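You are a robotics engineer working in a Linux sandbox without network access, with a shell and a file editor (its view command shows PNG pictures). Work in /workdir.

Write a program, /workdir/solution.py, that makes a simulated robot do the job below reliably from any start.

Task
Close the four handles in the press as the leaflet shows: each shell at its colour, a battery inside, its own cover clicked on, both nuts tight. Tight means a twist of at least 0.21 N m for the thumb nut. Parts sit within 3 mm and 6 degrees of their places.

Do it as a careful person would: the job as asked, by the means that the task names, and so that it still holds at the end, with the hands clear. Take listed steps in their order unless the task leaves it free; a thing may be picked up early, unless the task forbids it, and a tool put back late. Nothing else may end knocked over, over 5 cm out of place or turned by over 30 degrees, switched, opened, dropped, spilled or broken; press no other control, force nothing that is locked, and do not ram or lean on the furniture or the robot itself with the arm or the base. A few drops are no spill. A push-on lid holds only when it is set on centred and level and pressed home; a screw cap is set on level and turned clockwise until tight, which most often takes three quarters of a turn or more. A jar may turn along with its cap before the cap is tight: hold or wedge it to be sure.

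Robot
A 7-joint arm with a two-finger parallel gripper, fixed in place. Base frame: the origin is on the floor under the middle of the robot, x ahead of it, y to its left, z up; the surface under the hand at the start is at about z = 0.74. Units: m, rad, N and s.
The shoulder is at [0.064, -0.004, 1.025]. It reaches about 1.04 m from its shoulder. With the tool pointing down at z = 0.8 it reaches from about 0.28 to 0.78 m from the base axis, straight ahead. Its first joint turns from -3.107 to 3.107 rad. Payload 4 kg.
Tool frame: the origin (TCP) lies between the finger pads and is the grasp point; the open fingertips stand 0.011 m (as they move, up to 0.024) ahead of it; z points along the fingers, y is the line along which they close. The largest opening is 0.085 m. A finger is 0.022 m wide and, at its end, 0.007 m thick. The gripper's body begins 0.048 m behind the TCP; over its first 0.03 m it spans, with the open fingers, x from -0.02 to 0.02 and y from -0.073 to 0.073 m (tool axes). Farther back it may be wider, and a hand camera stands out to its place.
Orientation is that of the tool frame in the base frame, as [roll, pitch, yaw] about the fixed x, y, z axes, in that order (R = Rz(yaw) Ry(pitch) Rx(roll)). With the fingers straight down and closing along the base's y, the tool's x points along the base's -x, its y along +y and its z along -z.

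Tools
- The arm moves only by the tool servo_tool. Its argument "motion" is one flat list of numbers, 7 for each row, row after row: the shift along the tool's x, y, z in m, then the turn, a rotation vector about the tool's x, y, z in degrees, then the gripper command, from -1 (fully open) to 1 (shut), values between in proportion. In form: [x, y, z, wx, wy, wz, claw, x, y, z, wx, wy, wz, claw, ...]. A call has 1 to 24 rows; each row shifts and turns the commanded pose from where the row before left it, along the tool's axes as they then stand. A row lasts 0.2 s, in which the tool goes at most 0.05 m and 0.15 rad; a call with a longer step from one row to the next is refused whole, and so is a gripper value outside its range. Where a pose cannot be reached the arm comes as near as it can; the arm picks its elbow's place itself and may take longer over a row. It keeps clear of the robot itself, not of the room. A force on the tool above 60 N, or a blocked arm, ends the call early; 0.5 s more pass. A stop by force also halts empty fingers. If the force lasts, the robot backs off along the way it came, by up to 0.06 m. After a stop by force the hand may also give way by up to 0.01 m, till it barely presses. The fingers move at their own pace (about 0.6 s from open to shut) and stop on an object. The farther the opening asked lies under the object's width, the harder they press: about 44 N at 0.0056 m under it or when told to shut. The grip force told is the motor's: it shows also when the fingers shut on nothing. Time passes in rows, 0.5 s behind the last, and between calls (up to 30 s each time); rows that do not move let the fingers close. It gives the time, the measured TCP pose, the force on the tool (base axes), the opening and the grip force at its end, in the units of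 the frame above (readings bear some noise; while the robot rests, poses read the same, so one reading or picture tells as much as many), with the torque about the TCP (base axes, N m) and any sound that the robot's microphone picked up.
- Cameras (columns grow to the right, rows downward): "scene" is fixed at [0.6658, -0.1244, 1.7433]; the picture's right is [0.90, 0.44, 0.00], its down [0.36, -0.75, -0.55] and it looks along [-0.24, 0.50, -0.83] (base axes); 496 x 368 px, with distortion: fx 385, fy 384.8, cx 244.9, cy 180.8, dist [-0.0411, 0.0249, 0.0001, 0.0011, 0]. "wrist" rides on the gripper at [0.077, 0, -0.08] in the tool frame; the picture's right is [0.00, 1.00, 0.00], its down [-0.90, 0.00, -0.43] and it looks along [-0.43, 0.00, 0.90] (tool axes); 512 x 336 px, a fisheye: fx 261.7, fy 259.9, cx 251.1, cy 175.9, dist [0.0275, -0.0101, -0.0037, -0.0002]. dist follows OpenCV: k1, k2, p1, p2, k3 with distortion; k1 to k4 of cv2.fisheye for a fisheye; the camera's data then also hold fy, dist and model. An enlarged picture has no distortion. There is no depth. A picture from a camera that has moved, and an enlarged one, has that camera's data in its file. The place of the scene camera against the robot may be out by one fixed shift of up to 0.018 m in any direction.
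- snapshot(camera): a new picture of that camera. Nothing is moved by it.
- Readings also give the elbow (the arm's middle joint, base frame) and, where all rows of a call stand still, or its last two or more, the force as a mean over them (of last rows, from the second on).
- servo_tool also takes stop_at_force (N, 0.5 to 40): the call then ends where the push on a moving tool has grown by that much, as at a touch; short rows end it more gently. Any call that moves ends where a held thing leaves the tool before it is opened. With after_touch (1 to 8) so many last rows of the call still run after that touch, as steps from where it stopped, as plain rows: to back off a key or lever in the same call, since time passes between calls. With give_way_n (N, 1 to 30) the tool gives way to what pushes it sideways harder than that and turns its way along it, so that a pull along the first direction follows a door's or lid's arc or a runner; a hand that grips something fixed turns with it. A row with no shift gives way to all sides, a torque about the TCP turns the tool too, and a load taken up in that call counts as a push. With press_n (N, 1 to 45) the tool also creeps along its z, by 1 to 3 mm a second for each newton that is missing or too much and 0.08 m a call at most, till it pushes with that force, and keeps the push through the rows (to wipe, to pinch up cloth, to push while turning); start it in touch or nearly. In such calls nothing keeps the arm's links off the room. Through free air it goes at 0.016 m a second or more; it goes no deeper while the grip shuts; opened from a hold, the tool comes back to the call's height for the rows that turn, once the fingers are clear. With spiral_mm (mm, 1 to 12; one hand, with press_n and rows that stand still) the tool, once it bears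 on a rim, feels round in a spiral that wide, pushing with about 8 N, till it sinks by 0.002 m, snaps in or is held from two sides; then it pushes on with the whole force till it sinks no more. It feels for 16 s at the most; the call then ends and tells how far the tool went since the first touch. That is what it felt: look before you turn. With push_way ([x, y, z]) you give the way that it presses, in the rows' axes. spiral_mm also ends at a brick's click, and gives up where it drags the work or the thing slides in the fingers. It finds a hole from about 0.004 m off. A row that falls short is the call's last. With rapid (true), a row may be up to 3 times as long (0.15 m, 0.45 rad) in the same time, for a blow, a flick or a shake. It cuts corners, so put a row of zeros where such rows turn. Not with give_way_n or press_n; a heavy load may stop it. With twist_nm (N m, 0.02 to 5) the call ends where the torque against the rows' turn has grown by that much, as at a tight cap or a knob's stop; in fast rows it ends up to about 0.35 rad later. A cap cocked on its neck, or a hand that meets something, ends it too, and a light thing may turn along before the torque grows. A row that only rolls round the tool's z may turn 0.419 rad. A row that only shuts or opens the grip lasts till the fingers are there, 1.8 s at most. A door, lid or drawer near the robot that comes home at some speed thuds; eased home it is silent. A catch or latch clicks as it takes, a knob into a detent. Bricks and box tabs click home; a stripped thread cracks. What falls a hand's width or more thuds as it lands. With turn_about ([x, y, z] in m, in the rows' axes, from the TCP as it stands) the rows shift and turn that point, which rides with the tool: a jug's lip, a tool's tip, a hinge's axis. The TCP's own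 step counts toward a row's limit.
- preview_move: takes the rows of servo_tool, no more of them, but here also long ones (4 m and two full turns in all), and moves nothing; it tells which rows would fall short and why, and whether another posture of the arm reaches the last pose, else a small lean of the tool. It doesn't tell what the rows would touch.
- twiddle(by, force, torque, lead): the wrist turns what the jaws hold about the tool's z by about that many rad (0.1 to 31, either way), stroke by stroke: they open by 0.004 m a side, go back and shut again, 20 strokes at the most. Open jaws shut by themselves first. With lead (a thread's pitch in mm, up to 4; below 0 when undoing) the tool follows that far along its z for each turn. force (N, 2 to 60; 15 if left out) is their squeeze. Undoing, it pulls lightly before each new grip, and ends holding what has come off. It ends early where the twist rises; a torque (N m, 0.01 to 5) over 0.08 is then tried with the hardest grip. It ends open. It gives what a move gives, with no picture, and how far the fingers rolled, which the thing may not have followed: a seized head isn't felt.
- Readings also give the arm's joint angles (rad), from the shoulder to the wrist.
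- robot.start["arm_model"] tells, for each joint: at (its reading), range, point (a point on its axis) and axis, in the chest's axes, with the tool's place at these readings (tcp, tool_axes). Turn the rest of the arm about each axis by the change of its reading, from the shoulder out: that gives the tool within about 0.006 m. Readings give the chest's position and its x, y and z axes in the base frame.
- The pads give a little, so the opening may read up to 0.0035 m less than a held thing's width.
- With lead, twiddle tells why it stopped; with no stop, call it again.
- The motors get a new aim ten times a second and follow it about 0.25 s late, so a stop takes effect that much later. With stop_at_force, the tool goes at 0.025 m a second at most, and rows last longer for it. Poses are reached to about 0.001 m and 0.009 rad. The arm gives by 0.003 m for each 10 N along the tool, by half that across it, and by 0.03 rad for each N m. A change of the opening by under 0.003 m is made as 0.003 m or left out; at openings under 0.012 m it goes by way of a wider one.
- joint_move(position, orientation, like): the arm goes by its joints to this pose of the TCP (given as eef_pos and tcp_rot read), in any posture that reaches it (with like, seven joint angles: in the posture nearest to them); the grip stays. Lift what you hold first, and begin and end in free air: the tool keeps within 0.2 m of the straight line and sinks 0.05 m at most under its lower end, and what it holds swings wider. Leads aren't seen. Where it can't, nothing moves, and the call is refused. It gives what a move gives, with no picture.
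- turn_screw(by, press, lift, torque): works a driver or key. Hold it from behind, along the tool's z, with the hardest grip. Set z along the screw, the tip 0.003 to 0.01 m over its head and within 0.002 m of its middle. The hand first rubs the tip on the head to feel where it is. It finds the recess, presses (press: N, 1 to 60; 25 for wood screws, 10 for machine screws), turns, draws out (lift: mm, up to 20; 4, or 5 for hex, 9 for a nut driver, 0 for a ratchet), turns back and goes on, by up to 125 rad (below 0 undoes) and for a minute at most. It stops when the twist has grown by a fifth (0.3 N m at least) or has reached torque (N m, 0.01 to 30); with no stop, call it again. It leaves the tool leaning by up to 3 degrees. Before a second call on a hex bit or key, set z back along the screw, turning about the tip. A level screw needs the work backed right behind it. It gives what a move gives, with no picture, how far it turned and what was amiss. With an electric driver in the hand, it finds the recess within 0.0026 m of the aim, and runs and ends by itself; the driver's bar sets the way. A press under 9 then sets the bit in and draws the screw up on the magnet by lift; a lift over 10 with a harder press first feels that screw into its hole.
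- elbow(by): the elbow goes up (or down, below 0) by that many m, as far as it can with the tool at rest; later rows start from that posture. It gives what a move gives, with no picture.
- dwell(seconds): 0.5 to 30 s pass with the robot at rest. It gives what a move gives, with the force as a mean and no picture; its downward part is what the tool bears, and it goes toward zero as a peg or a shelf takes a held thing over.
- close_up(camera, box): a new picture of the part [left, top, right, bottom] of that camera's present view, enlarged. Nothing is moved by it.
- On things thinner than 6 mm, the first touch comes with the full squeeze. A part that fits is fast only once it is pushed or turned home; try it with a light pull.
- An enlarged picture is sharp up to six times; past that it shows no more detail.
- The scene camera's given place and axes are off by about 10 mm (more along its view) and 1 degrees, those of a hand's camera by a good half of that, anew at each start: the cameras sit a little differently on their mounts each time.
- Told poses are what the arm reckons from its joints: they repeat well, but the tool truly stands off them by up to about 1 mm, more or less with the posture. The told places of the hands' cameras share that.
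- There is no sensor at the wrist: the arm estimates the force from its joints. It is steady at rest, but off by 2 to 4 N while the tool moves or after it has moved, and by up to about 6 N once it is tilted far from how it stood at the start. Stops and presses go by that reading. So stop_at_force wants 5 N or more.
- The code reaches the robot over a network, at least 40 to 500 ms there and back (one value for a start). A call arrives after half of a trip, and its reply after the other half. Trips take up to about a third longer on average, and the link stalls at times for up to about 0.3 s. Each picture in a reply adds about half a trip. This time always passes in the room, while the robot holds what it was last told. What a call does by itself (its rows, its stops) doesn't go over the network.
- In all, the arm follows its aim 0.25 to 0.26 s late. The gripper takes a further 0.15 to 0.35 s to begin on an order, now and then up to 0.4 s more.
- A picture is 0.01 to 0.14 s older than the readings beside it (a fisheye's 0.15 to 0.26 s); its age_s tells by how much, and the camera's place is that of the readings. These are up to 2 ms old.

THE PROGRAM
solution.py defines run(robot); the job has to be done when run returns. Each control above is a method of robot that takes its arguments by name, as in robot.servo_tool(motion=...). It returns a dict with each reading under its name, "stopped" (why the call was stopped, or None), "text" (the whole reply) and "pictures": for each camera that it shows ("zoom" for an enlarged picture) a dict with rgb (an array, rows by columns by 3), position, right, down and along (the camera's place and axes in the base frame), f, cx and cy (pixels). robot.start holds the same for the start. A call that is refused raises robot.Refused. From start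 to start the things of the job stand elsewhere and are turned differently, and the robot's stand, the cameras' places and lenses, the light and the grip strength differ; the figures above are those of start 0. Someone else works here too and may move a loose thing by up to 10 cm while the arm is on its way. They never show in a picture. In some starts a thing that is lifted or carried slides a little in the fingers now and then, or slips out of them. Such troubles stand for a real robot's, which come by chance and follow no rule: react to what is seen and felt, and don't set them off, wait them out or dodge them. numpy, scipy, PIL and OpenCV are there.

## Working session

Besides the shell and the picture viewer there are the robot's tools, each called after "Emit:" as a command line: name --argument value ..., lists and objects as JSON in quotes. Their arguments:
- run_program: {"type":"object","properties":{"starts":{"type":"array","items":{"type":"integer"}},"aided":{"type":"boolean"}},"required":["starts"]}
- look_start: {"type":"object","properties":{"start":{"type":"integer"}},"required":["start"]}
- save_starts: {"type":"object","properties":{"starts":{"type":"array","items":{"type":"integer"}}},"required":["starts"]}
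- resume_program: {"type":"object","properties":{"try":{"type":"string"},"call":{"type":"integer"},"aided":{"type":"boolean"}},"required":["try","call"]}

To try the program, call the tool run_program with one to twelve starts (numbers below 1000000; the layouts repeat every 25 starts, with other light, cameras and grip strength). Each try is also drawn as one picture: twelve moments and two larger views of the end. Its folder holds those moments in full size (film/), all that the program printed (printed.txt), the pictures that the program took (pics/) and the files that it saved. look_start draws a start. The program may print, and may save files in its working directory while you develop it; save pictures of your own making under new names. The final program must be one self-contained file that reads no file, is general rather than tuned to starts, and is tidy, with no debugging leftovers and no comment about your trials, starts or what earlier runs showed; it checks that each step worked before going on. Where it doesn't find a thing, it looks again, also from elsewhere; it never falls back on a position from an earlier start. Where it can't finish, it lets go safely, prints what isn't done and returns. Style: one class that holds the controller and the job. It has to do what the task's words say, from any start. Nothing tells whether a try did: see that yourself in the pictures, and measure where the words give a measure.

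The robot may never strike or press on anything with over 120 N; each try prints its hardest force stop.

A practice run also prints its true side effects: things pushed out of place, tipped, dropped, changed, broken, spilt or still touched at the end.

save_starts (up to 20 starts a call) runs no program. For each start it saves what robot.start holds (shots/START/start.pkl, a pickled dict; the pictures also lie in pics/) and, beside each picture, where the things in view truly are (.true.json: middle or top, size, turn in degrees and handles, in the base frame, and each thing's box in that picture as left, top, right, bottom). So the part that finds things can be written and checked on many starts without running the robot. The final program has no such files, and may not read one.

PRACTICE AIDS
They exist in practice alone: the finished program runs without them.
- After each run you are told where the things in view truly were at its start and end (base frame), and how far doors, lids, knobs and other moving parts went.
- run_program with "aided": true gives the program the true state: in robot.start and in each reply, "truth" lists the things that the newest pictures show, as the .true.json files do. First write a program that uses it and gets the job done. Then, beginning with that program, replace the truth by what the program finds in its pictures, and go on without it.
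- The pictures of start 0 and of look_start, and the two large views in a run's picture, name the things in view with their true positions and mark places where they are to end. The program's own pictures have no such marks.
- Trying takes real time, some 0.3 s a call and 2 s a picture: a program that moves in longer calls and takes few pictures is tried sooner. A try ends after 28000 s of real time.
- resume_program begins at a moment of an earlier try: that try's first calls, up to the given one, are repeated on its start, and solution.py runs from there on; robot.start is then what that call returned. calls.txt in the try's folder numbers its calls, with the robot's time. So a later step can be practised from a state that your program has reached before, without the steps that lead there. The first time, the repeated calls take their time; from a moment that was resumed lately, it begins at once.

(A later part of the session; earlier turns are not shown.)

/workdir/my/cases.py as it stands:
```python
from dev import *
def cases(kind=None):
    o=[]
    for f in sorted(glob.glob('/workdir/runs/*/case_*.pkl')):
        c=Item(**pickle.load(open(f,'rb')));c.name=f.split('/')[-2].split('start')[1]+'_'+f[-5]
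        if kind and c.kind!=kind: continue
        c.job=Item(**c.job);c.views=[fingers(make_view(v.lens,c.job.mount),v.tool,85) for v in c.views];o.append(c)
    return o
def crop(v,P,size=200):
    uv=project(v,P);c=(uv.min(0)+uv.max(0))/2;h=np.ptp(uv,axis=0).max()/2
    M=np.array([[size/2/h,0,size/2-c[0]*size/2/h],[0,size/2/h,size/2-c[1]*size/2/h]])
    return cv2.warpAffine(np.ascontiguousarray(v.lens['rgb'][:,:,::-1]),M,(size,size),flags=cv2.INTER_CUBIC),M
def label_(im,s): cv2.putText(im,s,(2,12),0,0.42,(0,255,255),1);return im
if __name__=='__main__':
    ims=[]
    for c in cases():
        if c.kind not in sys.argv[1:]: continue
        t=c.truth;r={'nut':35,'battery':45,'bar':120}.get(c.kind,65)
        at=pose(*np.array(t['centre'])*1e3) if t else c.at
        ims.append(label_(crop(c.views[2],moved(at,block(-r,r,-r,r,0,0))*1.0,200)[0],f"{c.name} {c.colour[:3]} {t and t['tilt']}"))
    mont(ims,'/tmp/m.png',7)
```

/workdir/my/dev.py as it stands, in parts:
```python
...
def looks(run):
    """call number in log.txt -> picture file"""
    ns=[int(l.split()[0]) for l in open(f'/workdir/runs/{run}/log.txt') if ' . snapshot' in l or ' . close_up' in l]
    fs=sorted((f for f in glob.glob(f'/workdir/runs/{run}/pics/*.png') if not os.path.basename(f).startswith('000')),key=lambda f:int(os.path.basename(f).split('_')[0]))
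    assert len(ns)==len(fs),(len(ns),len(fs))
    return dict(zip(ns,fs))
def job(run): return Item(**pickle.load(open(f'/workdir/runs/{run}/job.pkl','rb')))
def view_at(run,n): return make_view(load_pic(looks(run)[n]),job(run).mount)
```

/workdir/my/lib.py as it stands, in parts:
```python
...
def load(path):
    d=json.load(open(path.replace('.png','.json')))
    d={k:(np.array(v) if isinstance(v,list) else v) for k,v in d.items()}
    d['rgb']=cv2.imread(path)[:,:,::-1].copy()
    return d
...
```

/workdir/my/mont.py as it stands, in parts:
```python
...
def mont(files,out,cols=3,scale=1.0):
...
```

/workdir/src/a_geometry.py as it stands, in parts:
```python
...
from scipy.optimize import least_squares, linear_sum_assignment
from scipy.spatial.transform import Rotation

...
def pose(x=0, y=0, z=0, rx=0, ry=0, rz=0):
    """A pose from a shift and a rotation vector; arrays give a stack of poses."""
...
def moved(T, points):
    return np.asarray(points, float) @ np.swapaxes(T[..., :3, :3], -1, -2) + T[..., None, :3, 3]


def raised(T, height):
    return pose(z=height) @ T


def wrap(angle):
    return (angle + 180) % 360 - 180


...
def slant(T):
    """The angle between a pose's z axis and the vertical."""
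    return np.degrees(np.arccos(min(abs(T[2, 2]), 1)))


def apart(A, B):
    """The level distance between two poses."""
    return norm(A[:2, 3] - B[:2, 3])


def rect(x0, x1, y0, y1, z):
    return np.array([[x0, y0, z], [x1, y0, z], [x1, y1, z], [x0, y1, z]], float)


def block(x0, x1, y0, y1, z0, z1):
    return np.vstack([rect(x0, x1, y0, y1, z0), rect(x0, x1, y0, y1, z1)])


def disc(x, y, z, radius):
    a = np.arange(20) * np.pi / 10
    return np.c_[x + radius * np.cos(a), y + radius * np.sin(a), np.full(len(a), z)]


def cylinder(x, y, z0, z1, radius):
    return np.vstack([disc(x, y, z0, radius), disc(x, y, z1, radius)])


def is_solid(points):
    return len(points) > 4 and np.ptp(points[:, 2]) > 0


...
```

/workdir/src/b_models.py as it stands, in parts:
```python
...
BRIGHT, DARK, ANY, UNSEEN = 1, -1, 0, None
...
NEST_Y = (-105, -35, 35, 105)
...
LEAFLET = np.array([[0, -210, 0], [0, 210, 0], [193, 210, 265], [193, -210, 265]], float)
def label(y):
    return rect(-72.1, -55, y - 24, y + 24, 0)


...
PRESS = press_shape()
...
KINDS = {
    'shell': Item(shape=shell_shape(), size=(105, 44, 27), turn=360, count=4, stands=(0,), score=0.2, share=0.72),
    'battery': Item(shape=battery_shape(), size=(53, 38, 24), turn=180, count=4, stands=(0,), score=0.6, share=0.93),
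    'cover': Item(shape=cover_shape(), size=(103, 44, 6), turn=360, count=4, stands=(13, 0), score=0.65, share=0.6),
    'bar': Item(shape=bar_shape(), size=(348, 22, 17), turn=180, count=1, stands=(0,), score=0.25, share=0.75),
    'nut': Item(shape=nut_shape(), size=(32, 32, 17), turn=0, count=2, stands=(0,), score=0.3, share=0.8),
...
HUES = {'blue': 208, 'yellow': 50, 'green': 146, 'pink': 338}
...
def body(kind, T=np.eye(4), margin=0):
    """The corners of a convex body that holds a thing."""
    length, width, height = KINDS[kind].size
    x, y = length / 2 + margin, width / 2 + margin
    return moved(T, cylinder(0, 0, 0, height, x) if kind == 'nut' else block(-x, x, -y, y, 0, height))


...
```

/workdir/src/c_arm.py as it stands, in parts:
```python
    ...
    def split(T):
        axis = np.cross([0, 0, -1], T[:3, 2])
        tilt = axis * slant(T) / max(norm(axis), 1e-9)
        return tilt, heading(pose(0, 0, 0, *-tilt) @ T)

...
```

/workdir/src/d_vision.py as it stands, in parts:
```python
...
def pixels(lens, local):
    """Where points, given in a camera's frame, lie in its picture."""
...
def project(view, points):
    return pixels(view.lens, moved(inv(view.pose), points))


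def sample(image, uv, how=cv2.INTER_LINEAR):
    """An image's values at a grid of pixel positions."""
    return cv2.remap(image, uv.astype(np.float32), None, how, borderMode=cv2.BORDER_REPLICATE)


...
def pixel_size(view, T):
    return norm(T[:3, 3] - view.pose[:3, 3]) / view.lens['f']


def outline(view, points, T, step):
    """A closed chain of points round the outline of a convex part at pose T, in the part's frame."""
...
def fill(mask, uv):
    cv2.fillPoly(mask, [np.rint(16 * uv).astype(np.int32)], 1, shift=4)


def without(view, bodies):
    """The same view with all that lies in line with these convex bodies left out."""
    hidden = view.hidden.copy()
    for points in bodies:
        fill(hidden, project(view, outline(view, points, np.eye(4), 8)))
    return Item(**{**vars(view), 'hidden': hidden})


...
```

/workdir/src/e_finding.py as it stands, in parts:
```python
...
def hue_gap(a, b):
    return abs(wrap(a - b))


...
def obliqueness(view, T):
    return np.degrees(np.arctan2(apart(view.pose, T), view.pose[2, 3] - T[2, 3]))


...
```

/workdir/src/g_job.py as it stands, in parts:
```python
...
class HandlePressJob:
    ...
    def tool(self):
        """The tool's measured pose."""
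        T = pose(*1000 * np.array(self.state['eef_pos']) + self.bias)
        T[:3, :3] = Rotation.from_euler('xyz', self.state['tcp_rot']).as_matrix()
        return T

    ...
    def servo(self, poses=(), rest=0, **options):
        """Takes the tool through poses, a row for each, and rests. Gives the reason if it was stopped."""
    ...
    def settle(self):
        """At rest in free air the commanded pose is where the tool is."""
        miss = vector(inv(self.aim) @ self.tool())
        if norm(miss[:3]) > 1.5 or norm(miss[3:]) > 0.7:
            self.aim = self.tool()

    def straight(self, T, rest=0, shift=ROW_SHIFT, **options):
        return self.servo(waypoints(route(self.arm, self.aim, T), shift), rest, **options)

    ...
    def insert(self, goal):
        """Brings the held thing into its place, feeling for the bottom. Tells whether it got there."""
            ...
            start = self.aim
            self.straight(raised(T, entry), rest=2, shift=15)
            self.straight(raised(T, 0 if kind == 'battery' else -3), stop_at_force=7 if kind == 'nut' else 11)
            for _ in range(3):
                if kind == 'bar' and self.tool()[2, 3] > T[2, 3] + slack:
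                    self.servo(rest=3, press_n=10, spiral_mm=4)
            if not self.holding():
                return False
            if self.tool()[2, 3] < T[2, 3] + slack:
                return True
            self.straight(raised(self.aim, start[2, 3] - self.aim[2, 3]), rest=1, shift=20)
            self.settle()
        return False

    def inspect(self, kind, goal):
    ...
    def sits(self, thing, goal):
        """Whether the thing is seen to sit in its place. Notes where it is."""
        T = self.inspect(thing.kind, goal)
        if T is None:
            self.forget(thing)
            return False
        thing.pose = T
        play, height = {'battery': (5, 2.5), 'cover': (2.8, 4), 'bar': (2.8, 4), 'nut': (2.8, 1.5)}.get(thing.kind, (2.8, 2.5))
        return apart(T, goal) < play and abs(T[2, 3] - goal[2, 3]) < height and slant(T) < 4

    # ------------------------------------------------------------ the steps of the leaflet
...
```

```bash
cd /workdir && cat my/drop_test.py; ls my; ls runs | tail -40; cat my/lg; ls runs/017*/ | head -50
```

```text
def TEST(job):
    import copy
    rnd=np.random.default_rng(int(job.robot.start['pictures']['scene']['rgb'].astype(int).sum()))
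    job.survey()
    stage=int(rnd.choice([0,2,3,4,5,7,8,9,10,12])); L('STAGE',stage); done=0
    for kind in ('shell','battery','cover'):
        for _ in range(8):
            if sum(t.state=='placed' for t in job.things)>=stage or not job.wanted(kind): break
            job.fit_one(min(map(job.plan,job.wanted(kind)),key=lambda p:p.cost))
    kinds=[k for k in KINDS if job.loose(k)]
    order=[kinds[0]]+[k for k in kinds[1:] if k!='bar']+['bar']+kinds[:1]+[k for k in ('cover','nut') if k in kinds]
    for n,kind in enumerate(order):
        if not job.wanted(kind): continue
        plans=[p for p in map(job.plan,job.wanted(kind)) if p.cost<np.inf]
        if not plans: continue
        plan=job.take(min(plans,key=lambda p:p.cost))
        if not plan: continue
        t=plan.thing
        for _ in range(200):
            if n in (0,2) : xy=job.press@pose(rnd.uniform(-70,50),rnd.uniform(-150,150))
            elif kind=='bar': xy=job.press@pose(rnd.uniform(-170,-110),rnd.uniform(-50,50))
            else: xy=job.press@pose(rnd.uniform(-150,80),rnd.choice([-1,1,1])*rnd.uniform(200,420))
            a=rnd.uniform(50,100)*(0.4 if n==0 else 1)*rnd.choice([-1,1])
            tilt=pose(rx=a*0.85) if kind=='bar' or rnd.random()<0.5 else pose(ry=-abs(a))
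            yaw=heading(job.press)+90 if kind=='bar' else rnd.uniform(0,360)
            T=pose(*xy[:2,3],760,rz=yaw)@tilt@DOWN
            ground=height_map(job.press,job.obstacles(),6);T=raised(T,6-headroom(ground,T,job.moving_points()))
            if reachable(job.arm,T) and reachable(job.arm,raised(T,50)) and T[2,3]<860: break
        job.travel(raised(T,40));job.straight(T,rest=1)
        if job.held:
            job.held=None;job.forget(t);job.set_fingers(85);job.straight(raised(job.aim@pose(z=-45),40),rest=2);job.settle()
        at=pose(*T[:2,3],job.press[2,3]);views=[job.look_from(at,270)]
        tr=[x for x in (_S.truth or []) if kind in x['name'].replace('cover rest','') and (t.colour in ('black','red') or t.colour in x['name'])
            and all(norm(np.array(x['centre'][:2])*1e3-o.pose[:2,3])>8 for o in job.things if o.kind==kind)]
        tr=min(tr,key=lambda x:norm(np.array(x['centre'][:2])*1e3-at[:2,3])) if tr else None
        if tr: at=pose(*np.array(tr['centre'])*1e3)@pose(*rnd.uniform(-12,12,3))
        for turn,pitch in ((-70,-8),(0,45),(70,-8)):
            job.opening=85;job.travel(job.viewpoint(at,230,turn,pitch))
            views.append(job.look(None if kind=='bar' else moved(at,block(-70,70,-70,70,-20,20))))
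        L('CASE',n,kind,t.colour,tr)
        _pk.dump(dict(kind=kind,colour=t.colour,truth=tr,drop=T,at=at,views=[Item(lens=v.lens,tool=v.tool) for v in views],
                      job={k:v for k,v in vars(job).items() if k not in('robot','state')}),open(f'case_{n}.pkl','wb'))
        if tr: job.fixtures.append(moved(pose(*np.array(tr['centre'][:2])*1e3,0,rz=tr['yaw']),rect(-tr['size'][0]*500,tr['size'][0]*500,-25,25,tr['foot_top_z'][1]*1e3)))
D2.npy
ba0.py
build.sh
cases.py
chk3.py
dev.py
dev_log.py
dev_survey.py
drop_test.py
ex1.pkl
ex2.pkl
ex3.pkl
ex4.pkl
exlib.py
lg
lib.py
m.png
m2.png
mont.py
o.txt
o1.py
o2.py
o2.txt
o3.py
o4.py
parts0.py
pfit.py
pq.pkl
pq1.pkl
pq2.pkl
press0.py
press1.py
press2.py
rs.py
scenes.png
sq.pkl
summ.py
t1.py
t2.py
t3.py
t4.py
t5.py
t6.py
t7.py
t8.py
t9.py
wrists.png
009_start10
009_start3
009_start4
009_start9
010_start0
010_start2
011_start1
011_start3
011_start4
011_start5
011_start6
011_start7
011_start8
011_start9
012_start1
013_start1
014_start4
015_start25
015_start26
015_start27
015_start28
015_start29
015_start30
015_start31
015_start32
015_start33
015_start34
015_start35
015_start36
016_start30
017_start50
017_start51
017_start52
017_start53
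017_start54
017_start55
017_start56
017_start57
017_start58
017_start60
#!/bin/sh
# lg run from to [grep pattern]
awk -v a=$2 -v b=$3 '$1>=a && $1<=b' /workdir/runs/$1/log.txt | grep -v '< plan\|snapshot\|close_up\|> take\|< take plan\|release\|home_in\|> sits\|< fit_one' | grep -e "${4:-.}" | sed 's/stopped=stopped in row [0-9]*: the force on the tool changed.*/TOUCH/; s/  */ /g' | cut -c1-${W:-190}
runs/017_start50/:
calls.txt
case_0.pkl
case_1.pkl
case_4.pkl
film
film.png
job.pkl
log.txt
o_023_hand.jpg
o_028_seat.jpg
o_036_hand.jpg
o_051_hand.jpg
o_056_seat.jpg
o_064_hand.jpg
o_076_hand.jpg
o_081_seat.jpg
o_089_hand.jpg
o_101_hand.jpg
o_106_seat.jpg
o_114_hand.jpg
o_119_seat.jpg
o_127_hand.jpg
o_132_seat.jpg
o_140_hand.jpg
o_145_seat.jpg
o_153_hand.jpg
o_158_seat.jpg
o_166_seat.jpg
o_174_hand.jpg
o_179_seat.jpg
o_193_hand.jpg
o_198_seat.jpg
o_211_hand.jpg
o_216_seat.jpg
o_231_hand.jpg
o_236_seat.jpg
pics
printed.txt
s_015.pkl
s_028.pkl
s_040.pkl
s_056.pkl
s_068.pkl
s_081.pkl
s_093.pkl
s_106.pkl
s_119.pkl
s_132.pkl
s_145.pkl
```

View /workdir/start0/pics/000_scene.png

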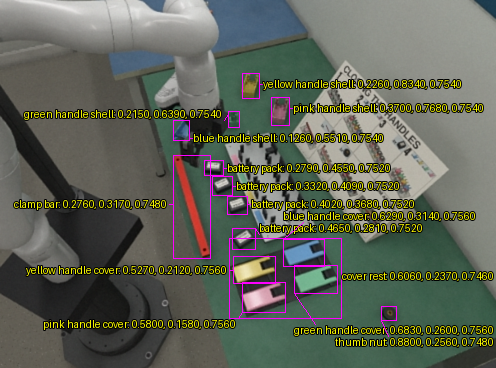

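```bash
cd /workdir && cp -r src /tmp/src_backup_$(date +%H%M) && python3 - <<'E'
import re
f='src/g_job.py';s=open(f).read()
s=s.replace("""        play, height = {'battery': (5, 2.5), 'cover': (2.8, 4), 'bar': (2.8, 4), 'nut': (2.8, 1.5)}.get(thing.kind, (2.8, 2.5))
        return apart(T, goal) < play and abs(T[2, 3] - goal[2, 3]) < height and slant(T) < 4
""","""        play, height = {'battery': (5, 2.5), 'cover': (2.8, 4), 'bar': (2.8, 4), 'nut': (2.8, 1.5)}.get(thing.kind, (2.8, 2.5))
        return apart(T, goal) < play and -8 < T[2, 3] - goal[2, 3] < height and slant(T) < 4
""")
s=s.replace("""            if self.tool()[2, 3] < T[2, 3] + slack:
                return True
            self.straight(raised(self.aim, start[2, 3] - self.aim[2, 3]), rest=1, shift=20)
            self.settle()
        return False
""","""            if self.tool()[2, 3] < T[2, 3] + slack and (kind != 'nut' or self.start_thread()):
                return True
            self.straight(raised(self.aim, start[2, 3] - self.aim[2, 3]), rest=1, shift=20)
            self.settle()
        return False

    def start_thread(self):
        \"\"\"Turns the held nut onto its stud. Tells whether it then withstands a light pull.\"\"\"
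        self.servo(self.aim @ pose(rz=np.linspace(0, 100, 8)[1:]), rest=1, press_n=5)
        self.aim = seated = self.tool()
        self.servo([raised(seated, 4.5)], rest=2)
        caught = self.tool()[2, 3] < seated[2, 3] + 2.2
        if caught:
            self.servo([raised(seated, 1)], rest=1)
        return caught
""")
open(f,'w').write(s)
E
grep -n "press_n\|twidd" runs/016_start30/log.txt | head -30; cat runs/016_start30/log.txt | cut -c1-170 | sed -n 1,60p
```

```text
grep: runs/016_start30/log.txt: No such file or directory
cat: runs/016_start30/log.txt: No such file or directory
```

```bash
cd /workdir/my && cat > /tmp/v.py <<'E'
import sys; sys.path.insert(0,'/workdir/my')
from cases import *
cs=cases()
for c in cs:
    t=c.truth
    print(c.name,c.kind,c.colour,None if not t else (np.round(moved(inv(c.job.press),np.array(t['centre'])*1e3)[0]),t.get('tilt'),t['yaw']), [round(obliqueness(v,c.at)) for v in c.views])
ims=[]
for c in cs:
    if c.name in sys.argv[1:]:
        for v in c.views: ims.append(label_(cv2.resize(np.ascontiguousarray(v.lens['rgb'][:,:,::-1]),(340,340*v.lens['rgb'].shape[0]//v.lens['rgb'].shape[1])),c.name))
        print([v.lens['rgb'].shape for v in c.views], c.truth)
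mont(ims,'/tmp/m.png',4)
E
python3 /tmp/v.py 51_0 58_6 52_0 54_0
```

```text
50_0 bar red (array([-31., -84.,  44.]), 0, -45.0) [25, 27, 26, 27]
50_1 nut black (array([-89., 383.,  78.]), 76, 166.0) [4, 9, 26, 9]
50_4 nut black (array([ 148., -461.,   -6.]), 0, 2.0) [28, 18, 26, 22]
51_0 shell pink (array([ 59., 204.,   9.]), 13, 134.0) [12, 28, 25, 28]
51_1 battery black (array([-122.,  210.,   -1.]), 0, 58.0) [9, 28, 10, 28]
51_2 cover blue (array([  54., -220.,    3.]), 0, 32.0) [22, 28, 25, 28]
51_3 nut black (array([-43., 196.,   3.]), 90, 134.0) [7, 28, 17, 28]
51_4 bar red (array([-179.,   16.,   37.]), 51, -45.0) [8, 28, 13, 28]
51_5 shell blue (array([-81., 444.,   1.]), 0, 166.0) [36, 28, 25, 28]
51_6 cover yellow (array([ -90., -226.,    3.]), 0, 43.0) [63, 28, 17, 28]
51_7 nut black (array([-43., 196.,   3.]), 90, 134.0) [21, 28, 17, 28]
52_0 cover green (array([-24.,  55.,  38.]), 12, 178.0) [9, 29, 9, 29]
52_1 nut black (array([ -25., -199.,   -5.]), 0, -87.0) [23, 29, 9, 29]
52_2 bar red (array([  89., -144.,    7.]), 90, -94.0) [1, 21, 23, 29]
52_3 cover yellow (array([  30., -392.,   -8.]), 5, -35.0) [13, 29, 24, 29]
52_4 cover pink (array([ -99., -398.,   -5.]), 5, -74.0) [11, 25, 16, 29]
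52_5 nut black (array([ -58., -386.,   -5.]), 0, 10.0) [19, 19, 16, 29]
54_0 battery black (array([ -0., -95.,  39.]), 2, 73.0) [5, 29, 16, 29]
54_1 cover blue (array([ -79., -311.,    8.]), 0, 8.0) [6, 29, 16, 29]
54_2 nut black (array([  291., -1315.,  -738.]), 90, 91.0) [55, 55, 55, 55]
54_3 bar red (array([-160.,    3.,   35.]), 45, -45.0) [9, 29, 13, 29]
54_5 cover green (array([  78., -309.,    2.]), 0, 46.0) [30, 29, 24, 29]
54_6 nut black (array([ -5., 450.,  -6.]), 0, -131.0) [30, 28, 24, 25]
55_0 battery black (array([ -23., -217.,   16.]), 87, 154.0) [15, 28, 24, 29]
55_1 cover green (array([  26., -335.,   -0.]), 11, 32.0) [12, 24, 25, 23]
55_2 nut black (array([ -5., -67.,  30.]), 16, -153.0) [46, 46, 46, 46]
56_0 cover green (array([-16.,  47.,  36.]), 12, -35.0) [5, 29, 16, 29]
56_1 nut black (array([ -65., -289.,    3.]), 26, -92.0) [7, 29, 16, 29]
56_2 bar red (array([ 58., 149.,  35.]), 136, 131.0) [4, 29, 24, 29]
56_4 cover pink (array([ -43., -206.,   -0.]), 9, 61.0) [12, 29, 16, 29]
56_5 nut black (array([ -65., -289.,    3.]), 27, -91.0) [18, 29, 16, 29]
57_0 cover green (array([  21., -331.,    2.]), 0, 49.0) [52, 29, 24, 29]
57_1 nut black (array([-25., 358.,  -6.]), 0, 55.0) [23, 29, 24, 29]
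57_3 cover pink (array([-123., -342.,    2.]), 0, 49.0) [71, 29, 9, 29]
57_5 nut black (array([-25., 358.,  -6.]), 0, 55.0) [22, 24, 24, 24]
58_0 battery black (array([ 27., 340.,  -2.]), 0, -74.0) [38, 23, 25, 23]
58_1 cover yellow (array([-82.,  66.,  12.]), 26, 2.0) [53, 28, 10, 28]
58_2 nut black (array([126., 238.,   3.]), 139, -29.0) [27, 10, 25, 10]
58_3 bar red (array([-181.,   50.,   -3.]), 90, -48.0) [17, 28, 14, 28]
58_5 cover green (array([-156.,  246.,  -11.]), 0, -165.0) [9, 28, 10, 28]
58_6 nut black (array([-44., 342.,   2.]), 90, -83.0) [17, 28, 25, 28]
60_0 cover pink (array([ 20., -33.,  39.]), 4, 127.0) [7, 28, 25, 28]
60_1 nut black (array([-22., 392.,  -5.]), 180, 156.0) [18, 28, 25, 28]
60_2 bar red (array([-78., 131.,   9.]), 166, 120.0) [11, 28, 17, 28]
60_3 cover green (array([ 55., 399., -10.]), 0, 88.0) [8, 7, 25, 7]
60_5 nut black (array([-38., 336.,  45.]), 55, 179.0) [3, 28, 25, 28]
[(336, 512, 3), (512, 512, 3), (512, 512, 3), (512, 512, 3)] {'name': 'pink handle shell', 'centre': [0.346, 0.591, 0.762], 'size': [0.105, 0.044, 0.027], 'yaw': 134.0, 'tilt': 13, 'foot_top_z': [0.737, 0.788]}
[(336, 512, 3), (512, 512, 3), (512, 512, 3), (512, 512, 3)] {'name': 'green handle cover', 'centre': [0.532, 0.074, 0.791], 'size': [0.102, 0.044, 0.006], 'yaw': 178.0, 'tilt': 12, 'foot_top_z': [0.783, 0.799]}
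[(336, 512, 3), (512, 512, 3), (512, 512, 3), (512, 512, 3)] {'name': 'battery pack', 'centre': [0.48, 0.376, 0.793], 'size': [0.053, 0.038, 0.024], 'yaw': 73.0, 'tilt': 2, 'foot_top_z': [0.779, 0.806]}
[(336, 512, 3), (512, 512, 3), (512, 512, 3), (512, 512, 3)] {'name': 'thumb nut', 'centre': [0.175, 0.617, 0.756], 'size': [0.032, 0.032, 0.017], 'yaw': -83.0, 'tilt': 90, 'foot_top_z': [0.736, 0.776]}
```

View /tmp/m.png

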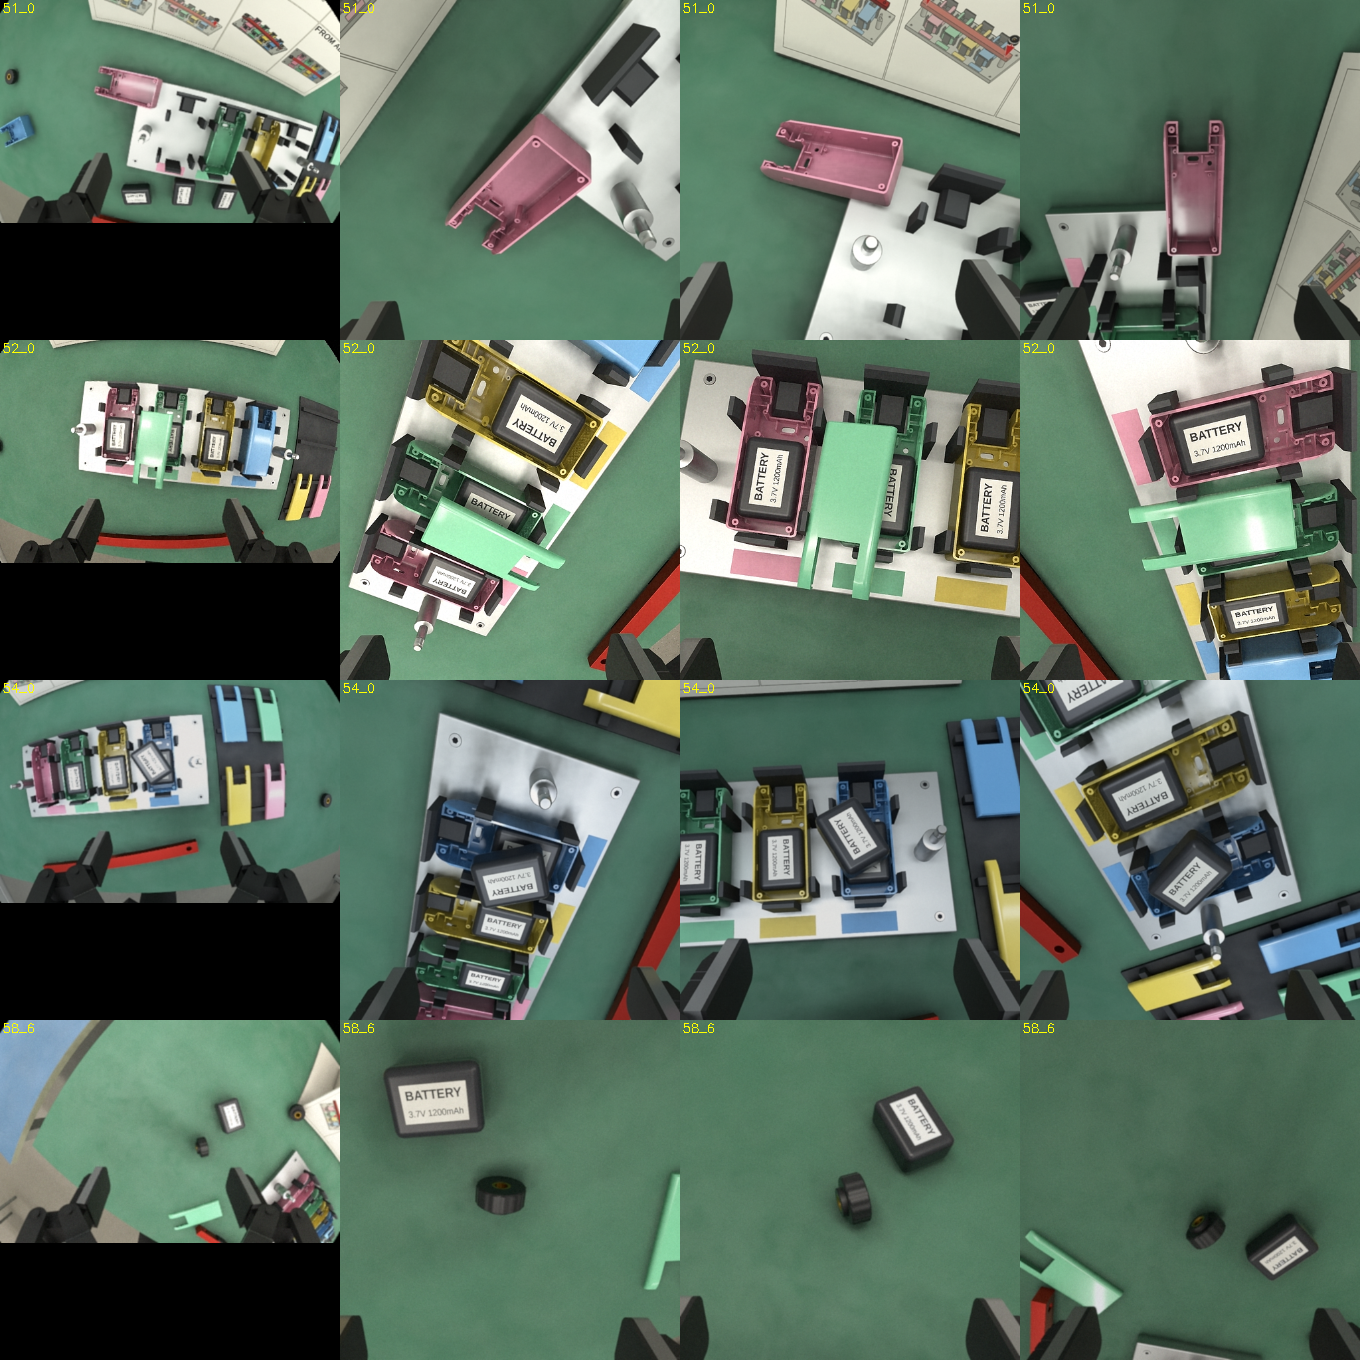

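```bash
cd /workdir/my && nproc && cat > /tmp/v2.py <<'E'
import sys; sys.path.insert(0,'/workdir/my')
from cases import *
from collections import defaultdict
cs=cases()
S=defaultdict(list)
for c in cs:
    for v in c.views:
        hsv=cv2.cvtColor(cv2.GaussianBlur(v.lens['rgb'],(0,0),1).astype(np.float32)/255,cv2.COLOR_RGB2HSV)
        m=(abs(wrap(hsv[...,0]-146))<25)&(hsv[...,1]>0.2)&(v.hidden==0)
        if m.mean()<0.1: continue
        mat=np.median(hsv[m],0)
        st=c.name[:2]
        S['mat',st].append(np.c_[hsv[m][::50,0],hsv[m][::50,1]/mat[1],hsv[m][::50,2]/mat[2]]); S['matabs',st].append(mat[None])
        def add(key,P):
            k=np.zeros(m.shape,np.uint8);fill(k,project(v,outline(v,P,np.eye(4),4)));k=cv2.erode(k,np.ones((5,5)))
            k=(k>0)&(v.hidden==0)
            if k.sum()>30 and obliqueness(v,pose(*P.mean(0)))<50: S[key,st].append(np.c_[hsv[k][::3,0],hsv[k][::3,1],hsv[k][::3,2]/mat[2]])
        for t in c.job.things:
            if t.state!='loose': continue
            if t.kind in('shell','cover'): add(t.kind+' '+t.colour,moved(t.pose,block(-50,20,-21,21,0,KINDS[t.kind].size[2])))
            if t.kind=='bar': add('bar',body('bar',t.pose))
            if t.kind=='nut': add('nut',moved(t.pose,cylinder(0,0,5,17,15)))
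            if t.kind=='battery': add('battery',moved(t.pose,block(-25,25,-18,-12,3,22)));add('label',moved(t.pose,rect(-18,18,-10,10,24)))
        add('plate',moved(c.job.press,rect(-60,60,135,150,0)))
for key in sorted({k for k,_ in S}):
    print(key)
    for st in ('50','51','52','54','55','56','58','60'):
        if S[key,st]:
            A=np.vstack(S[key,st]);h0=np.median(wrap(A[:,0]+30)-30 if 0 else A[:,0]) if 'bar' not in key else 0
            A[:,0]=wrap(A[:,0]-h0)+h0
            q=np.percentile(A,[5,50,95],axis=0).T
            print('   ',st,'h %4.0f %4.0f %4.0f  s %.2f %.2f %.2f  v %.2f %.2f %.2f'%tuple(q.ravel()))
E
python3 /tmp/v2.py
```

```text
2
bar
    51 h    5    5   29  s 0.50 0.77 0.83  v 0.33 1.38 1.86
    52 h    4    6   22  s 0.62 0.78 0.85  v 0.28 0.95 1.33
    54 h    3    4   33  s 0.32 0.76 0.83  v 0.29 1.15 1.42
    55 h    3    3   20  s 0.49 0.74 0.82  v 0.27 1.14 1.22
    56 h    4    5   21  s 0.59 0.76 0.85  v 0.30 1.23 1.43
    58 h    4    5   36  s 0.38 0.79 0.84  v 0.35 1.40 2.03
    60 h    4   13   49  s 0.23 0.75 0.85  v 0.27 0.35 1.07
battery
    51 h   60  150  180  s 0.02 0.06 0.41  v 0.22 0.46 1.64
    55 h  169  205  218  s 0.05 0.17 0.37  v 0.25 0.75 2.29
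    58 h    0   48  160  s 0.00 0.03 0.25  v 0.30 0.65 1.94
cover blue
    54 h  201  209  209  s 0.37 0.51 0.53  v 1.71 2.01 2.12
    55 h  201  210  213  s 0.16 0.48 0.57  v 0.43 1.96 2.22
    58 h  189  191  203  s 0.27 0.28 0.36  v 1.43 1.58 1.58
cover green
    51 h  140  143  145  s 0.19 0.36 0.41  v 1.50 1.80 2.09
    54 h  152  153  157  s 0.32 0.38 0.41  v 1.46 1.82 1.97
    55 h  155  157  162  s 0.27 0.40 0.45  v 1.29 1.59 1.99
    60 h  150  151  171  s 0.07 0.37 0.40  v 1.48 1.76 1.88
cover pink
    51 h  344  346  349  s 0.10 0.27 0.32  v 1.71 1.97 2.12
    52 h  336  346  372  s 0.09 0.26 0.34  v 0.46 1.78 2.12
    54 h  192  209  332  s 0.15 0.38 0.54  v 1.15 1.80 2.13
    55 h  320  324  327  s 0.22 0.25 0.28  v 1.58 1.68 1.71
    56 h  338  342  348  s 0.10 0.27 0.33  v 0.59 1.90 2.09
cover yellow
    51 h   51   57   60  s 0.19 0.40 0.65  v 1.23 1.70 1.99
    52 h   48   50   60  s 0.03 0.52 0.61  v 1.62 2.09 2.24
    54 h   52   53   56  s 0.13 0.49 0.57  v 1.66 1.97 2.14
    55 h   54   57   58  s 0.47 0.51 0.63  v 0.74 1.69 1.75
    56 h   51   52   59  s 0.24 0.56 0.60  v 1.50 1.87 2.07
label
    51 h   53   60   69  s 0.03 0.05 0.08  v 1.33 1.77 2.12
    55 h  185  194  203  s 0.05 0.06 0.08  v 1.40 2.02 2.30
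    58 h   29   47   60  s 0.00 0.04 0.08  v 1.34 1.81 2.11
mat
    50 h  130  134  137  s 0.89 1.00 1.12  v 0.90 1.00 1.07
    51 h  140  143  145  s 0.85 1.00 1.11  v 0.66 1.00 1.12
    52 h  132  136  140  s 0.85 1.00 1.13  v 0.79 1.00 1.14
    54 h  153  155  158  s 0.88 1.00 1.10  v 0.78 1.00 1.10
    55 h  154  159  164  s 0.84 1.00 1.20  v 0.61 1.00 1.60
    56 h  143  145  147  s 0.83 1.00 1.13  v 0.71 1.00 1.11
    58 h  135  139  141  s 0.87 1.00 1.13  v 0.78 1.00 1.10
    60 h  150  152  154  s 0.89 1.00 1.11  v 0.81 1.00 1.09
matabs
    50 h  133  134  135  s 0.29 0.29 0.31  v 0.46 0.54 0.60
    51 h  142  143  144  s 0.30 0.32 0.34  v 0.39 0.47 0.59
    52 h  136  136  138  s 0.28 0.29 0.30  v 0.45 0.52 0.63
    54 h  154  156  156  s 0.33 0.34 0.36  v 0.37 0.44 0.52
    55 h  158  159  160  s 0.36 0.37 0.38  v 0.36 0.40 0.50
    56 h  145  145  146  s 0.31 0.32 0.33  v 0.44 0.52 0.58
    58 h  137  138  140  s 0.27 0.29 0.30  v 0.42 0.48 0.64
    60 h  151  152  152  s 0.33 0.33 0.34  v 0.43 0.51 0.61
nut
    51 h   43  100  142  s 0.03 0.05 0.74  v 0.22 0.56 1.21
    52 h   30   45  113  s 0.05 0.08 0.72  v 0.30 0.66 1.44
    54 h   49  164  210  s 0.03 0.10 0.49  v 0.37 0.68 1.16
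    55 h   45  200  216  s 0.09 0.14 0.66  v 0.19 0.58 1.32
    56 h   42  108  154  s 0.03 0.10 0.69  v 0.30 0.44 0.68
    58 h   24   38  140  s 0.04 0.07 0.71  v 0.25 0.70 1.44
    60 h   45  180  210  s 0.04 0.07 0.71  v 0.25 0.57 1.25
plate
    50 h  -19    7   64  s 0.00 0.09 0.24  v 0.55 1.61 1.70
    51 h   70   98  110  s 0.03 0.04 0.07  v 0.87 1.65 2.02
    52 h  -11   42   60  s 0.02 0.06 0.41  v 0.44 1.77 2.24
    54 h  150  208  339  s 0.01 0.07 0.46  v 0.76 1.44 2.09
    55 h  216  335  337  s 0.13 0.44 0.46  v 0.67 0.90 1.08
    56 h  -18  130  190  s 0.00 0.02 0.42  v 0.52 1.70 2.01
    58 h  -14   42   54  s 0.02 0.05 0.47  v 0.91 1.62 2.00
    60 h  154  192  360  s 0.00 0.05 0.27  v 0.58 1.43 1.74
shell blue
    51 h  196  207  210  s 0.25 0.46 0.60  v 0.79 1.10 1.49
```

```bash
cd /workdir/my && cat > /tmp/v3.py <<'E'
import sys; sys.path.insert(0,'/workdir/my')
from cases import *
from collections import defaultdict
MAT=np.array([0.34,0.5,0.41])
def tints(v):
    rgb=cv2.GaussianBlur(v.light[...,:3],(0,0),0.7)**(1/2.2)
    h,s,_=cv2.split(cv2.cvtColor(rgb,cv2.COLOR_RGB2HSV))
    m=(hue_gap(h,146)<22)&(abs(s-0.33)<0.1)&(v.hidden==0)
    return cv2.cvtColor(np.float32(rgb/np.median(rgb[m],0)*MAT),cv2.COLOR_RGB2HSV)
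S=defaultdict(list)
for st in range(25,37):
    run=f'015_start{st}';lk=looks(run)
    for f in sorted(glob.glob(f'/workdir/runs/{run}/s_*.pkl')):
        n=int(f[-7:-4]);j=Item(**pickle.load(open(f,'rb')))
        k=min([a for a in lk if a>n],default=None)
        if k is None: continue
        v=view_at(run,k);hsv=tints(v)
        def add(key,P):
            k=np.zeros(v.hidden.shape,np.uint8);uv=project(v,outline(v,P,np.eye(4),4));fill(k,uv);k=cv2.erode(k,np.ones((3,3)))
            k=(k>0)&(v.hidden==0);k[200:]=0
            if k.sum()>30 and obliqueness(v,pose(*P.mean(0)))<50: S[key].append(hsv[k][::2])
        for t in j.things:
            if t.state=='loose':
                if t.kind in('shell','cover'): add(t.kind+' '+t.colour,moved(t.pose,block(-50,20,-21,21,0,KINDS[t.kind].size[2])))
                if t.kind=='bar': add('bar',body('bar',t.pose))
                if t.kind=='nut': add('nut',moved(t.pose,cylinder(0,0,5,17,15)));add('ring',moved(t.pose,disc(0,0,17,6.5)))
                if t.kind=='battery': add('battery',moved(t.pose,block(-25,25,-18,-13,3,22)));add('battery',moved(t.pose,block(-25,25,13,18,3,22)));add('label',moved(t.pose,rect(-18,18,-10,10,24)))
        add('plate',moved(j.press,rect(20,60,135,160,0)));add('plate',moved(j.press,rect(20,60,-160,-135,0)))
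        for b in j.fixtures:
            if len(b)==4 and abs(norm(b[0]-b[1])-144)<1 and not any(t.kind=='cover' and t.state=='loose' for t in j.things): add('rest',b)
for key in sorted(S):
    A=np.vstack(S[key]);h0=np.median(A[:,0]) if 'bar' not in key else 0
    A[:,0]=wrap(A[:,0]-h0)+h0
    q=np.percentile(A,[5,20,50,80,95],axis=0).T
    print('%-14s h %4.0f %4.0f %4.0f %4.0f %4.0f  s %.2f %.2f %.2f %.2f %.2f  v %.2f %.2f %.2f %.2f %.2f'%(key,*q.ravel()))
E
python3 /tmp/v3.py
```

```text
bar            h    4    4    5    7   29  s 0.34 0.68 0.76 0.78 0.80  v 0.17 0.55 0.78 0.89 0.99
battery        h   70  152  184  202  218  s 0.02 0.04 0.07 0.14 0.32  v 0.12 0.20 0.26 0.36 0.90
cover blue     h  193  205  207  207  208  s 0.30 0.39 0.48 0.50 0.51  v 0.68 0.73 0.80 0.96 1.09
cover green    h  144  146  147  148  149  s 0.25 0.32 0.36 0.39 0.40  v 0.61 0.70 0.75 0.83 0.95
cover pink     h  332  338  342  343  345  s 0.13 0.25 0.30 0.31 0.33  v 0.70 0.80 0.84 0.89 1.02
cover yellow   h   50   51   53   59   66  s 0.23 0.43 0.56 0.60 0.61  v 0.76 0.81 0.86 0.94 1.06
label          h   33   51   75  116  192  s 0.02 0.03 0.05 0.06 0.07  v 0.61 0.75 0.87 0.96 1.04
nut            h   41   46  141  165  205  s 0.01 0.02 0.04 0.37 0.70  v 0.11 0.19 0.26 0.35 0.61
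plate          h   22   73  172  195  222  s 0.01 0.02 0.04 0.06 0.13  v 0.49 0.67 0.78 0.89 1.00
rest           h  146  150  186  201  223  s 0.02 0.03 0.05 0.18 0.31  v 0.20 0.26 0.30 0.34 0.50
ring           h   40   42   43   48   54  s 0.42 0.55 0.65 0.83 0.91  v 0.12 0.17 0.45 0.68 0.84
shell blue     h  207  209  211  212  213  s 0.31 0.44 0.51 0.56 0.60  v 0.38 0.45 0.54 0.64 0.72
shell green    h  142  143  144  145  147  s 0.21 0.31 0.37 0.43 0.47  v 0.37 0.45 0.53 0.60 0.69
shell pink     h  341  342  343  345  351  s 0.18 0.28 0.34 0.39 0.47  v 0.41 0.49 0.60 0.74 0.87
shell yellow   h   45   46   48   50   55  s 0.28 0.42 0.56 0.65 0.73  v 0.43 0.52 0.62 0.74 0.84
```

```bash
cd /workdir && cat > src/e_strays.py <<'E'
# ---------------------------------------------------------------- finding a thing that has fallen
# A sketch is a list of convex parts, each with how it looks. A flat part shows from one side only.

MAT = np.array([0.34, 0.5, 0.41])
SKETCHES = {
    'shell': [(block(-52.5, 28.5, -22, 22, 0, 27), 'own'), (block(28.5, 51, 12, 22, 0, 21), 'own'),
              (block(28.5, 51, -22, -12, 0, 21), 'own'), (rect(-48, 26, -19, 19, 27), 'busy'), (rect(-46, 22, -16, 16, 0)[::-1], 'plain')],
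    'battery': [(block(-26, 26, -18.5, 18.5, 0.5, 23.5), 'own'), (rect(-18, 18, -10, 10, 24), 'white')],
    'cover': [(block(-51, 20.2, -21.7, 21.7, 0, 5), 'own'), (block(20.2, 51, 13, 21.7, 0, 5), 'own'),
              (block(20.2, 51, -21.7, -13, 0, 5), 'own'), (rect(-49, 18, -20, 20, 0)[::-1], 'busy'), (rect(-45, 15, -15, 15, 6), 'plain')],
    'bar': [(block(-174, 174, -11, 11, 3, 17), 'own')] + [(rect(y - 15, y + 15, -9, 9, 0)[::-1], 'dark') for y in NEST_Y],
    'nut': [(cylinder(0, 0, 4, 17, 15.7), 'own'), (cylinder(0, 0, 0, 4, 9.5), 'own'),
            (disc(0, 0, 17, 6.1), 'brass'), (disc(0, 0, 0, 6.1)[::-1], 'brass')],
}


def creases(points, step):
    """Short pieces of a convex part's edges: start, end, and the normals of the faces to their left and right."""
    if is_solid(points):
        hull, edges = ConvexHull(points), []
        for (face, corner), other in np.ndenumerate(hull.neighbors):
            (a, b), (left, right) = points[np.delete(hull.simplices[face], corner)], hull.equations[[face, other], :3]
            if np.cross(left, right) @ (b - a) > 1e-6 and face < other:
                edges.append((a, b, left, right))
            elif np.cross(left, right) @ (b - a) < -1e-6 and face < other:
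                edges.append((b, a, left, right))
    else:
        normal = np.cross(points[1] - points[0], points[2] - points[1])
        edges = [(a, b, normal, 0 * normal) for a, b in zip(points, np.roll(points, -1, 0))]
    chains = [(np.linspace(a, b, int(norm(b - a) / step) + 2), left, right) for a, b, left, right in edges]
    return np.array([(a, b, left, right) for chain, left, right in chains for a, b in zip(chain, chain[1:])])


def ramp(values, low, high):
    """Rises from -1 at low to 1 at high."""
    return np.clip(2 * (values - low) / (high - low) - 1, -1, 1)


def likeness(view, kind, colour, known, T):
    """Maps, from -1 to 1, of how well the pixels suit each look, and a map of the edges' doubled directions.

    The known bodies are given from below, each with whether it has the colour that is looked for."""
    scale = pixel_size(view, T)
    rgb = cv2.GaussianBlur(view.light[..., :3], (0, 0), 0.7) ** (1 / 2.2)
    hue, saturation, _ = cv2.split(cv2.cvtColor(rgb, cv2.COLOR_RGB2HSV))
    mat = (hue_gap(hue, 146) < 22) & (abs(saturation - 0.33) < 0.1) & (view.hidden == 0)
    if mat.mean() > 0.02:
        rgb = np.float32(rgb * MAT / np.median(rgb[mat], 0))
    hue, saturation, value = cv2.split(cv2.cvtColor(rgb, cv2.COLOR_RGB2HSV))
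    gy, gx = np.gradient(np.log(cv2.GaussianBlur(rgb, (0, 0), max(0.5 / scale, 0.5)) + 0.05), axis=(0, 1))
    doubled = np.sum((gx + 1j * gy) ** 2, 2) / scale ** 2
    edges = doubled / (abs(doubled) + 0.06 ** 2)
    busy = ramp(cv2.GaussianBlur(abs(edges), (0, 0), 2 / scale), 0.1, 0.4)

    def hued(middle, least):
        return np.minimum(ramp(hue_gap(hue, middle), 24, 12), ramp(saturation, 0.6 * least, least))

    dark = np.minimum(ramp(saturation * value, 0.085, 0.045), ramp(value, 0.52, 0.36))
    if colour == 'black':
        own = dark
    elif colour == 'red':
        own = hued(4, 0.6)
    elif kind == 'cover':
        own = np.minimum(hued(HUES[colour], 0.18), ramp(value, 0.52, 0.68))
    else:
        own = hued(HUES[colour], 0.25)
        if colour == 'green':
            own = np.minimum(own, np.maximum(ramp(saturation, 0.34, 0.42), busy))
    labels = np.zeros(own.shape, np.uint8)
    for points, same in known:
        cv2.fillPoly(labels, [np.int32(16 * project(view, outline(view, points, np.eye(4), 8)))], 1 + int(same), shift=4)
    shown = view.hidden == 0
    own = shown * np.clip(own, np.where(labels > 0, -0.5, -1), np.where(labels > 1, 0, 1))
    white = np.minimum(ramp(saturation, 0.2, 0.1), ramp(value, 0.45, 0.6)) * (labels < 2)
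    looks = {'own': own, 'busy': shown * busy / 3, 'plain': shown * -busy / 3, 'white': shown * white - own,
             'dark': shown * dark - own, 'brass': shown * (labels < 2) * 3 * (hued(43, 0.5) + 0.3)}
    return looks, edges * shown


def flow(image):
    """A field, as complex numbers, whose flux out of any outline is the image's sum within it."""
    rows, columns = np.ogrid[1 - image.shape[0]:image.shape[0], 1 - image.shape[1]:image.shape[1]]
    return fftconvolve(image, (columns + 1j * rows) / (2 * np.pi * np.maximum(rows ** 2 + columns ** 2, 1)), 'same')


def sketch_scorer(views, kind, colour, known, near):
    """A function that tells how well a stack of poses of a thing suits the pictures."""
    length, width, height = KINDS[kind].size
    parts = [(creases(points, length / 40 + 5), look) for points, look in SKETCHES[kind]]
    layers = []
    for view in views:
        looks, edges = likeness(view, kind, colour, known, near)
        edges = cv2.GaussianBlur(np.dstack([edges.real, edges.imag]), (0, 0), 0.8 / pixel_size(view, near))
        for look in {look for _, look in parts}:
            field = flow(looks[look])
            layers.append((view, np.vstack([pieces for pieces, its in parts if its == look]),
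                           np.float32(np.dstack([field.real, field.imag, edges * (look == 'own')]))))

    def score(T):
        area = edge = 0
        for view, pieces, field in layers:
            local = np.float32(inv(view.pose) @ T)
            ends = pixels(view.lens, moved(local, pieces[:, :2].reshape(-1, 3))).reshape(len(T), -1, 2, 2)
            eye = moved(inv(local), np.zeros(3))[:, 0]
            left, right = (eye @ pieces[:, k].T > np.sum(pieces[:, 0] * pieces[:, k], 1) + 1e-6 for k in (2, 3))
            step = (ends[:, :, 1] - ends[:, :, 0]) * (1.0 * left - right)[..., None]
            normal = (-step[..., 1] + 1j * step[..., 0]) * pixel_size(view, near)
            flux, doubled = np.moveaxis(sample(field, ends.mean(2)).view(np.complex64), -1, 0)
            area += np.real(flux.conj() * normal).sum(1) * pixel_size(view, near)
            edge += np.real(doubled.conj() * normal ** 2 / (abs(normal) + 1e-9)).sum(1)
        return area / (len(views) * length * width), edge / (len(views) * 2 * (length + width))
    return score
E
python3 - <<'E'
f='/workdir/src/a_geometry.py';s=open(f).read()
s=s.replace("from scipy.spatial.transform import Rotation","from scipy.signal import fftconvolve\nfrom scipy.spatial import ConvexHull\nfrom scipy.spatial.transform import Rotation")
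open(f,'w').write(s)
E
cat > my/h1.py <<'E'
from cases import *
def known_of(j,colour):
    rest=[b for b in j.fixtures if len(b)==4 and abs(norm(b[0]-b[1])-144)<1]
    k=[(moved(j.press,label(n.y)),n.colour==colour) for n in j.nests if n.colour==colour]+[(b,colour=='black') for b in rest]
    k+=[(body(t.kind,t.pose,1),t.colour==colour) for t in sorted(j.things,key=lambda t:t.pose[2,3])]
    k+=[(moved(j.press,P),colour=='black' and c==DARK) for P,c in PRESS if is_solid(P)]
    return k
if __name__=='__main__':
  ims=[]
  for c in cases():
    if c.name not in sys.argv[1:]: continue
    for v in c.views[1:3]:
        v=without(v,[moved(c.job.leaflet,LEAFLET)])
        looks,e=likeness(v,c.kind,c.colour,known_of(c.job,c.colour),c.at)
        R=lambda im:cv2.resize(im,(250,250*im.shape[0]//im.shape[1]),interpolation=cv2.INTER_AREA)
        ims.append(label_(R(np.ascontiguousarray(v.lens['rgb'][:,:,::-1])),c.name))
        second={'nut':'brass','battery':'white','bar':'dark'}.get(c.kind,'busy')
        ims.append(R(np.uint8(np.dstack([looks['own']]*3)*127+128)))
        ims.append(R(np.uint8(np.dstack([abs(e)*255,abs(e)*255,np.clip(looks[second]*(3 if second=='busy' else 1),0,1)*255]))))
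  mont(ims,'/tmp/m.png',6)
E
cd my && python3 h1.py 51_0 52_0 54_0 56_1 58_6 60_2
```

```text
(no output)
```

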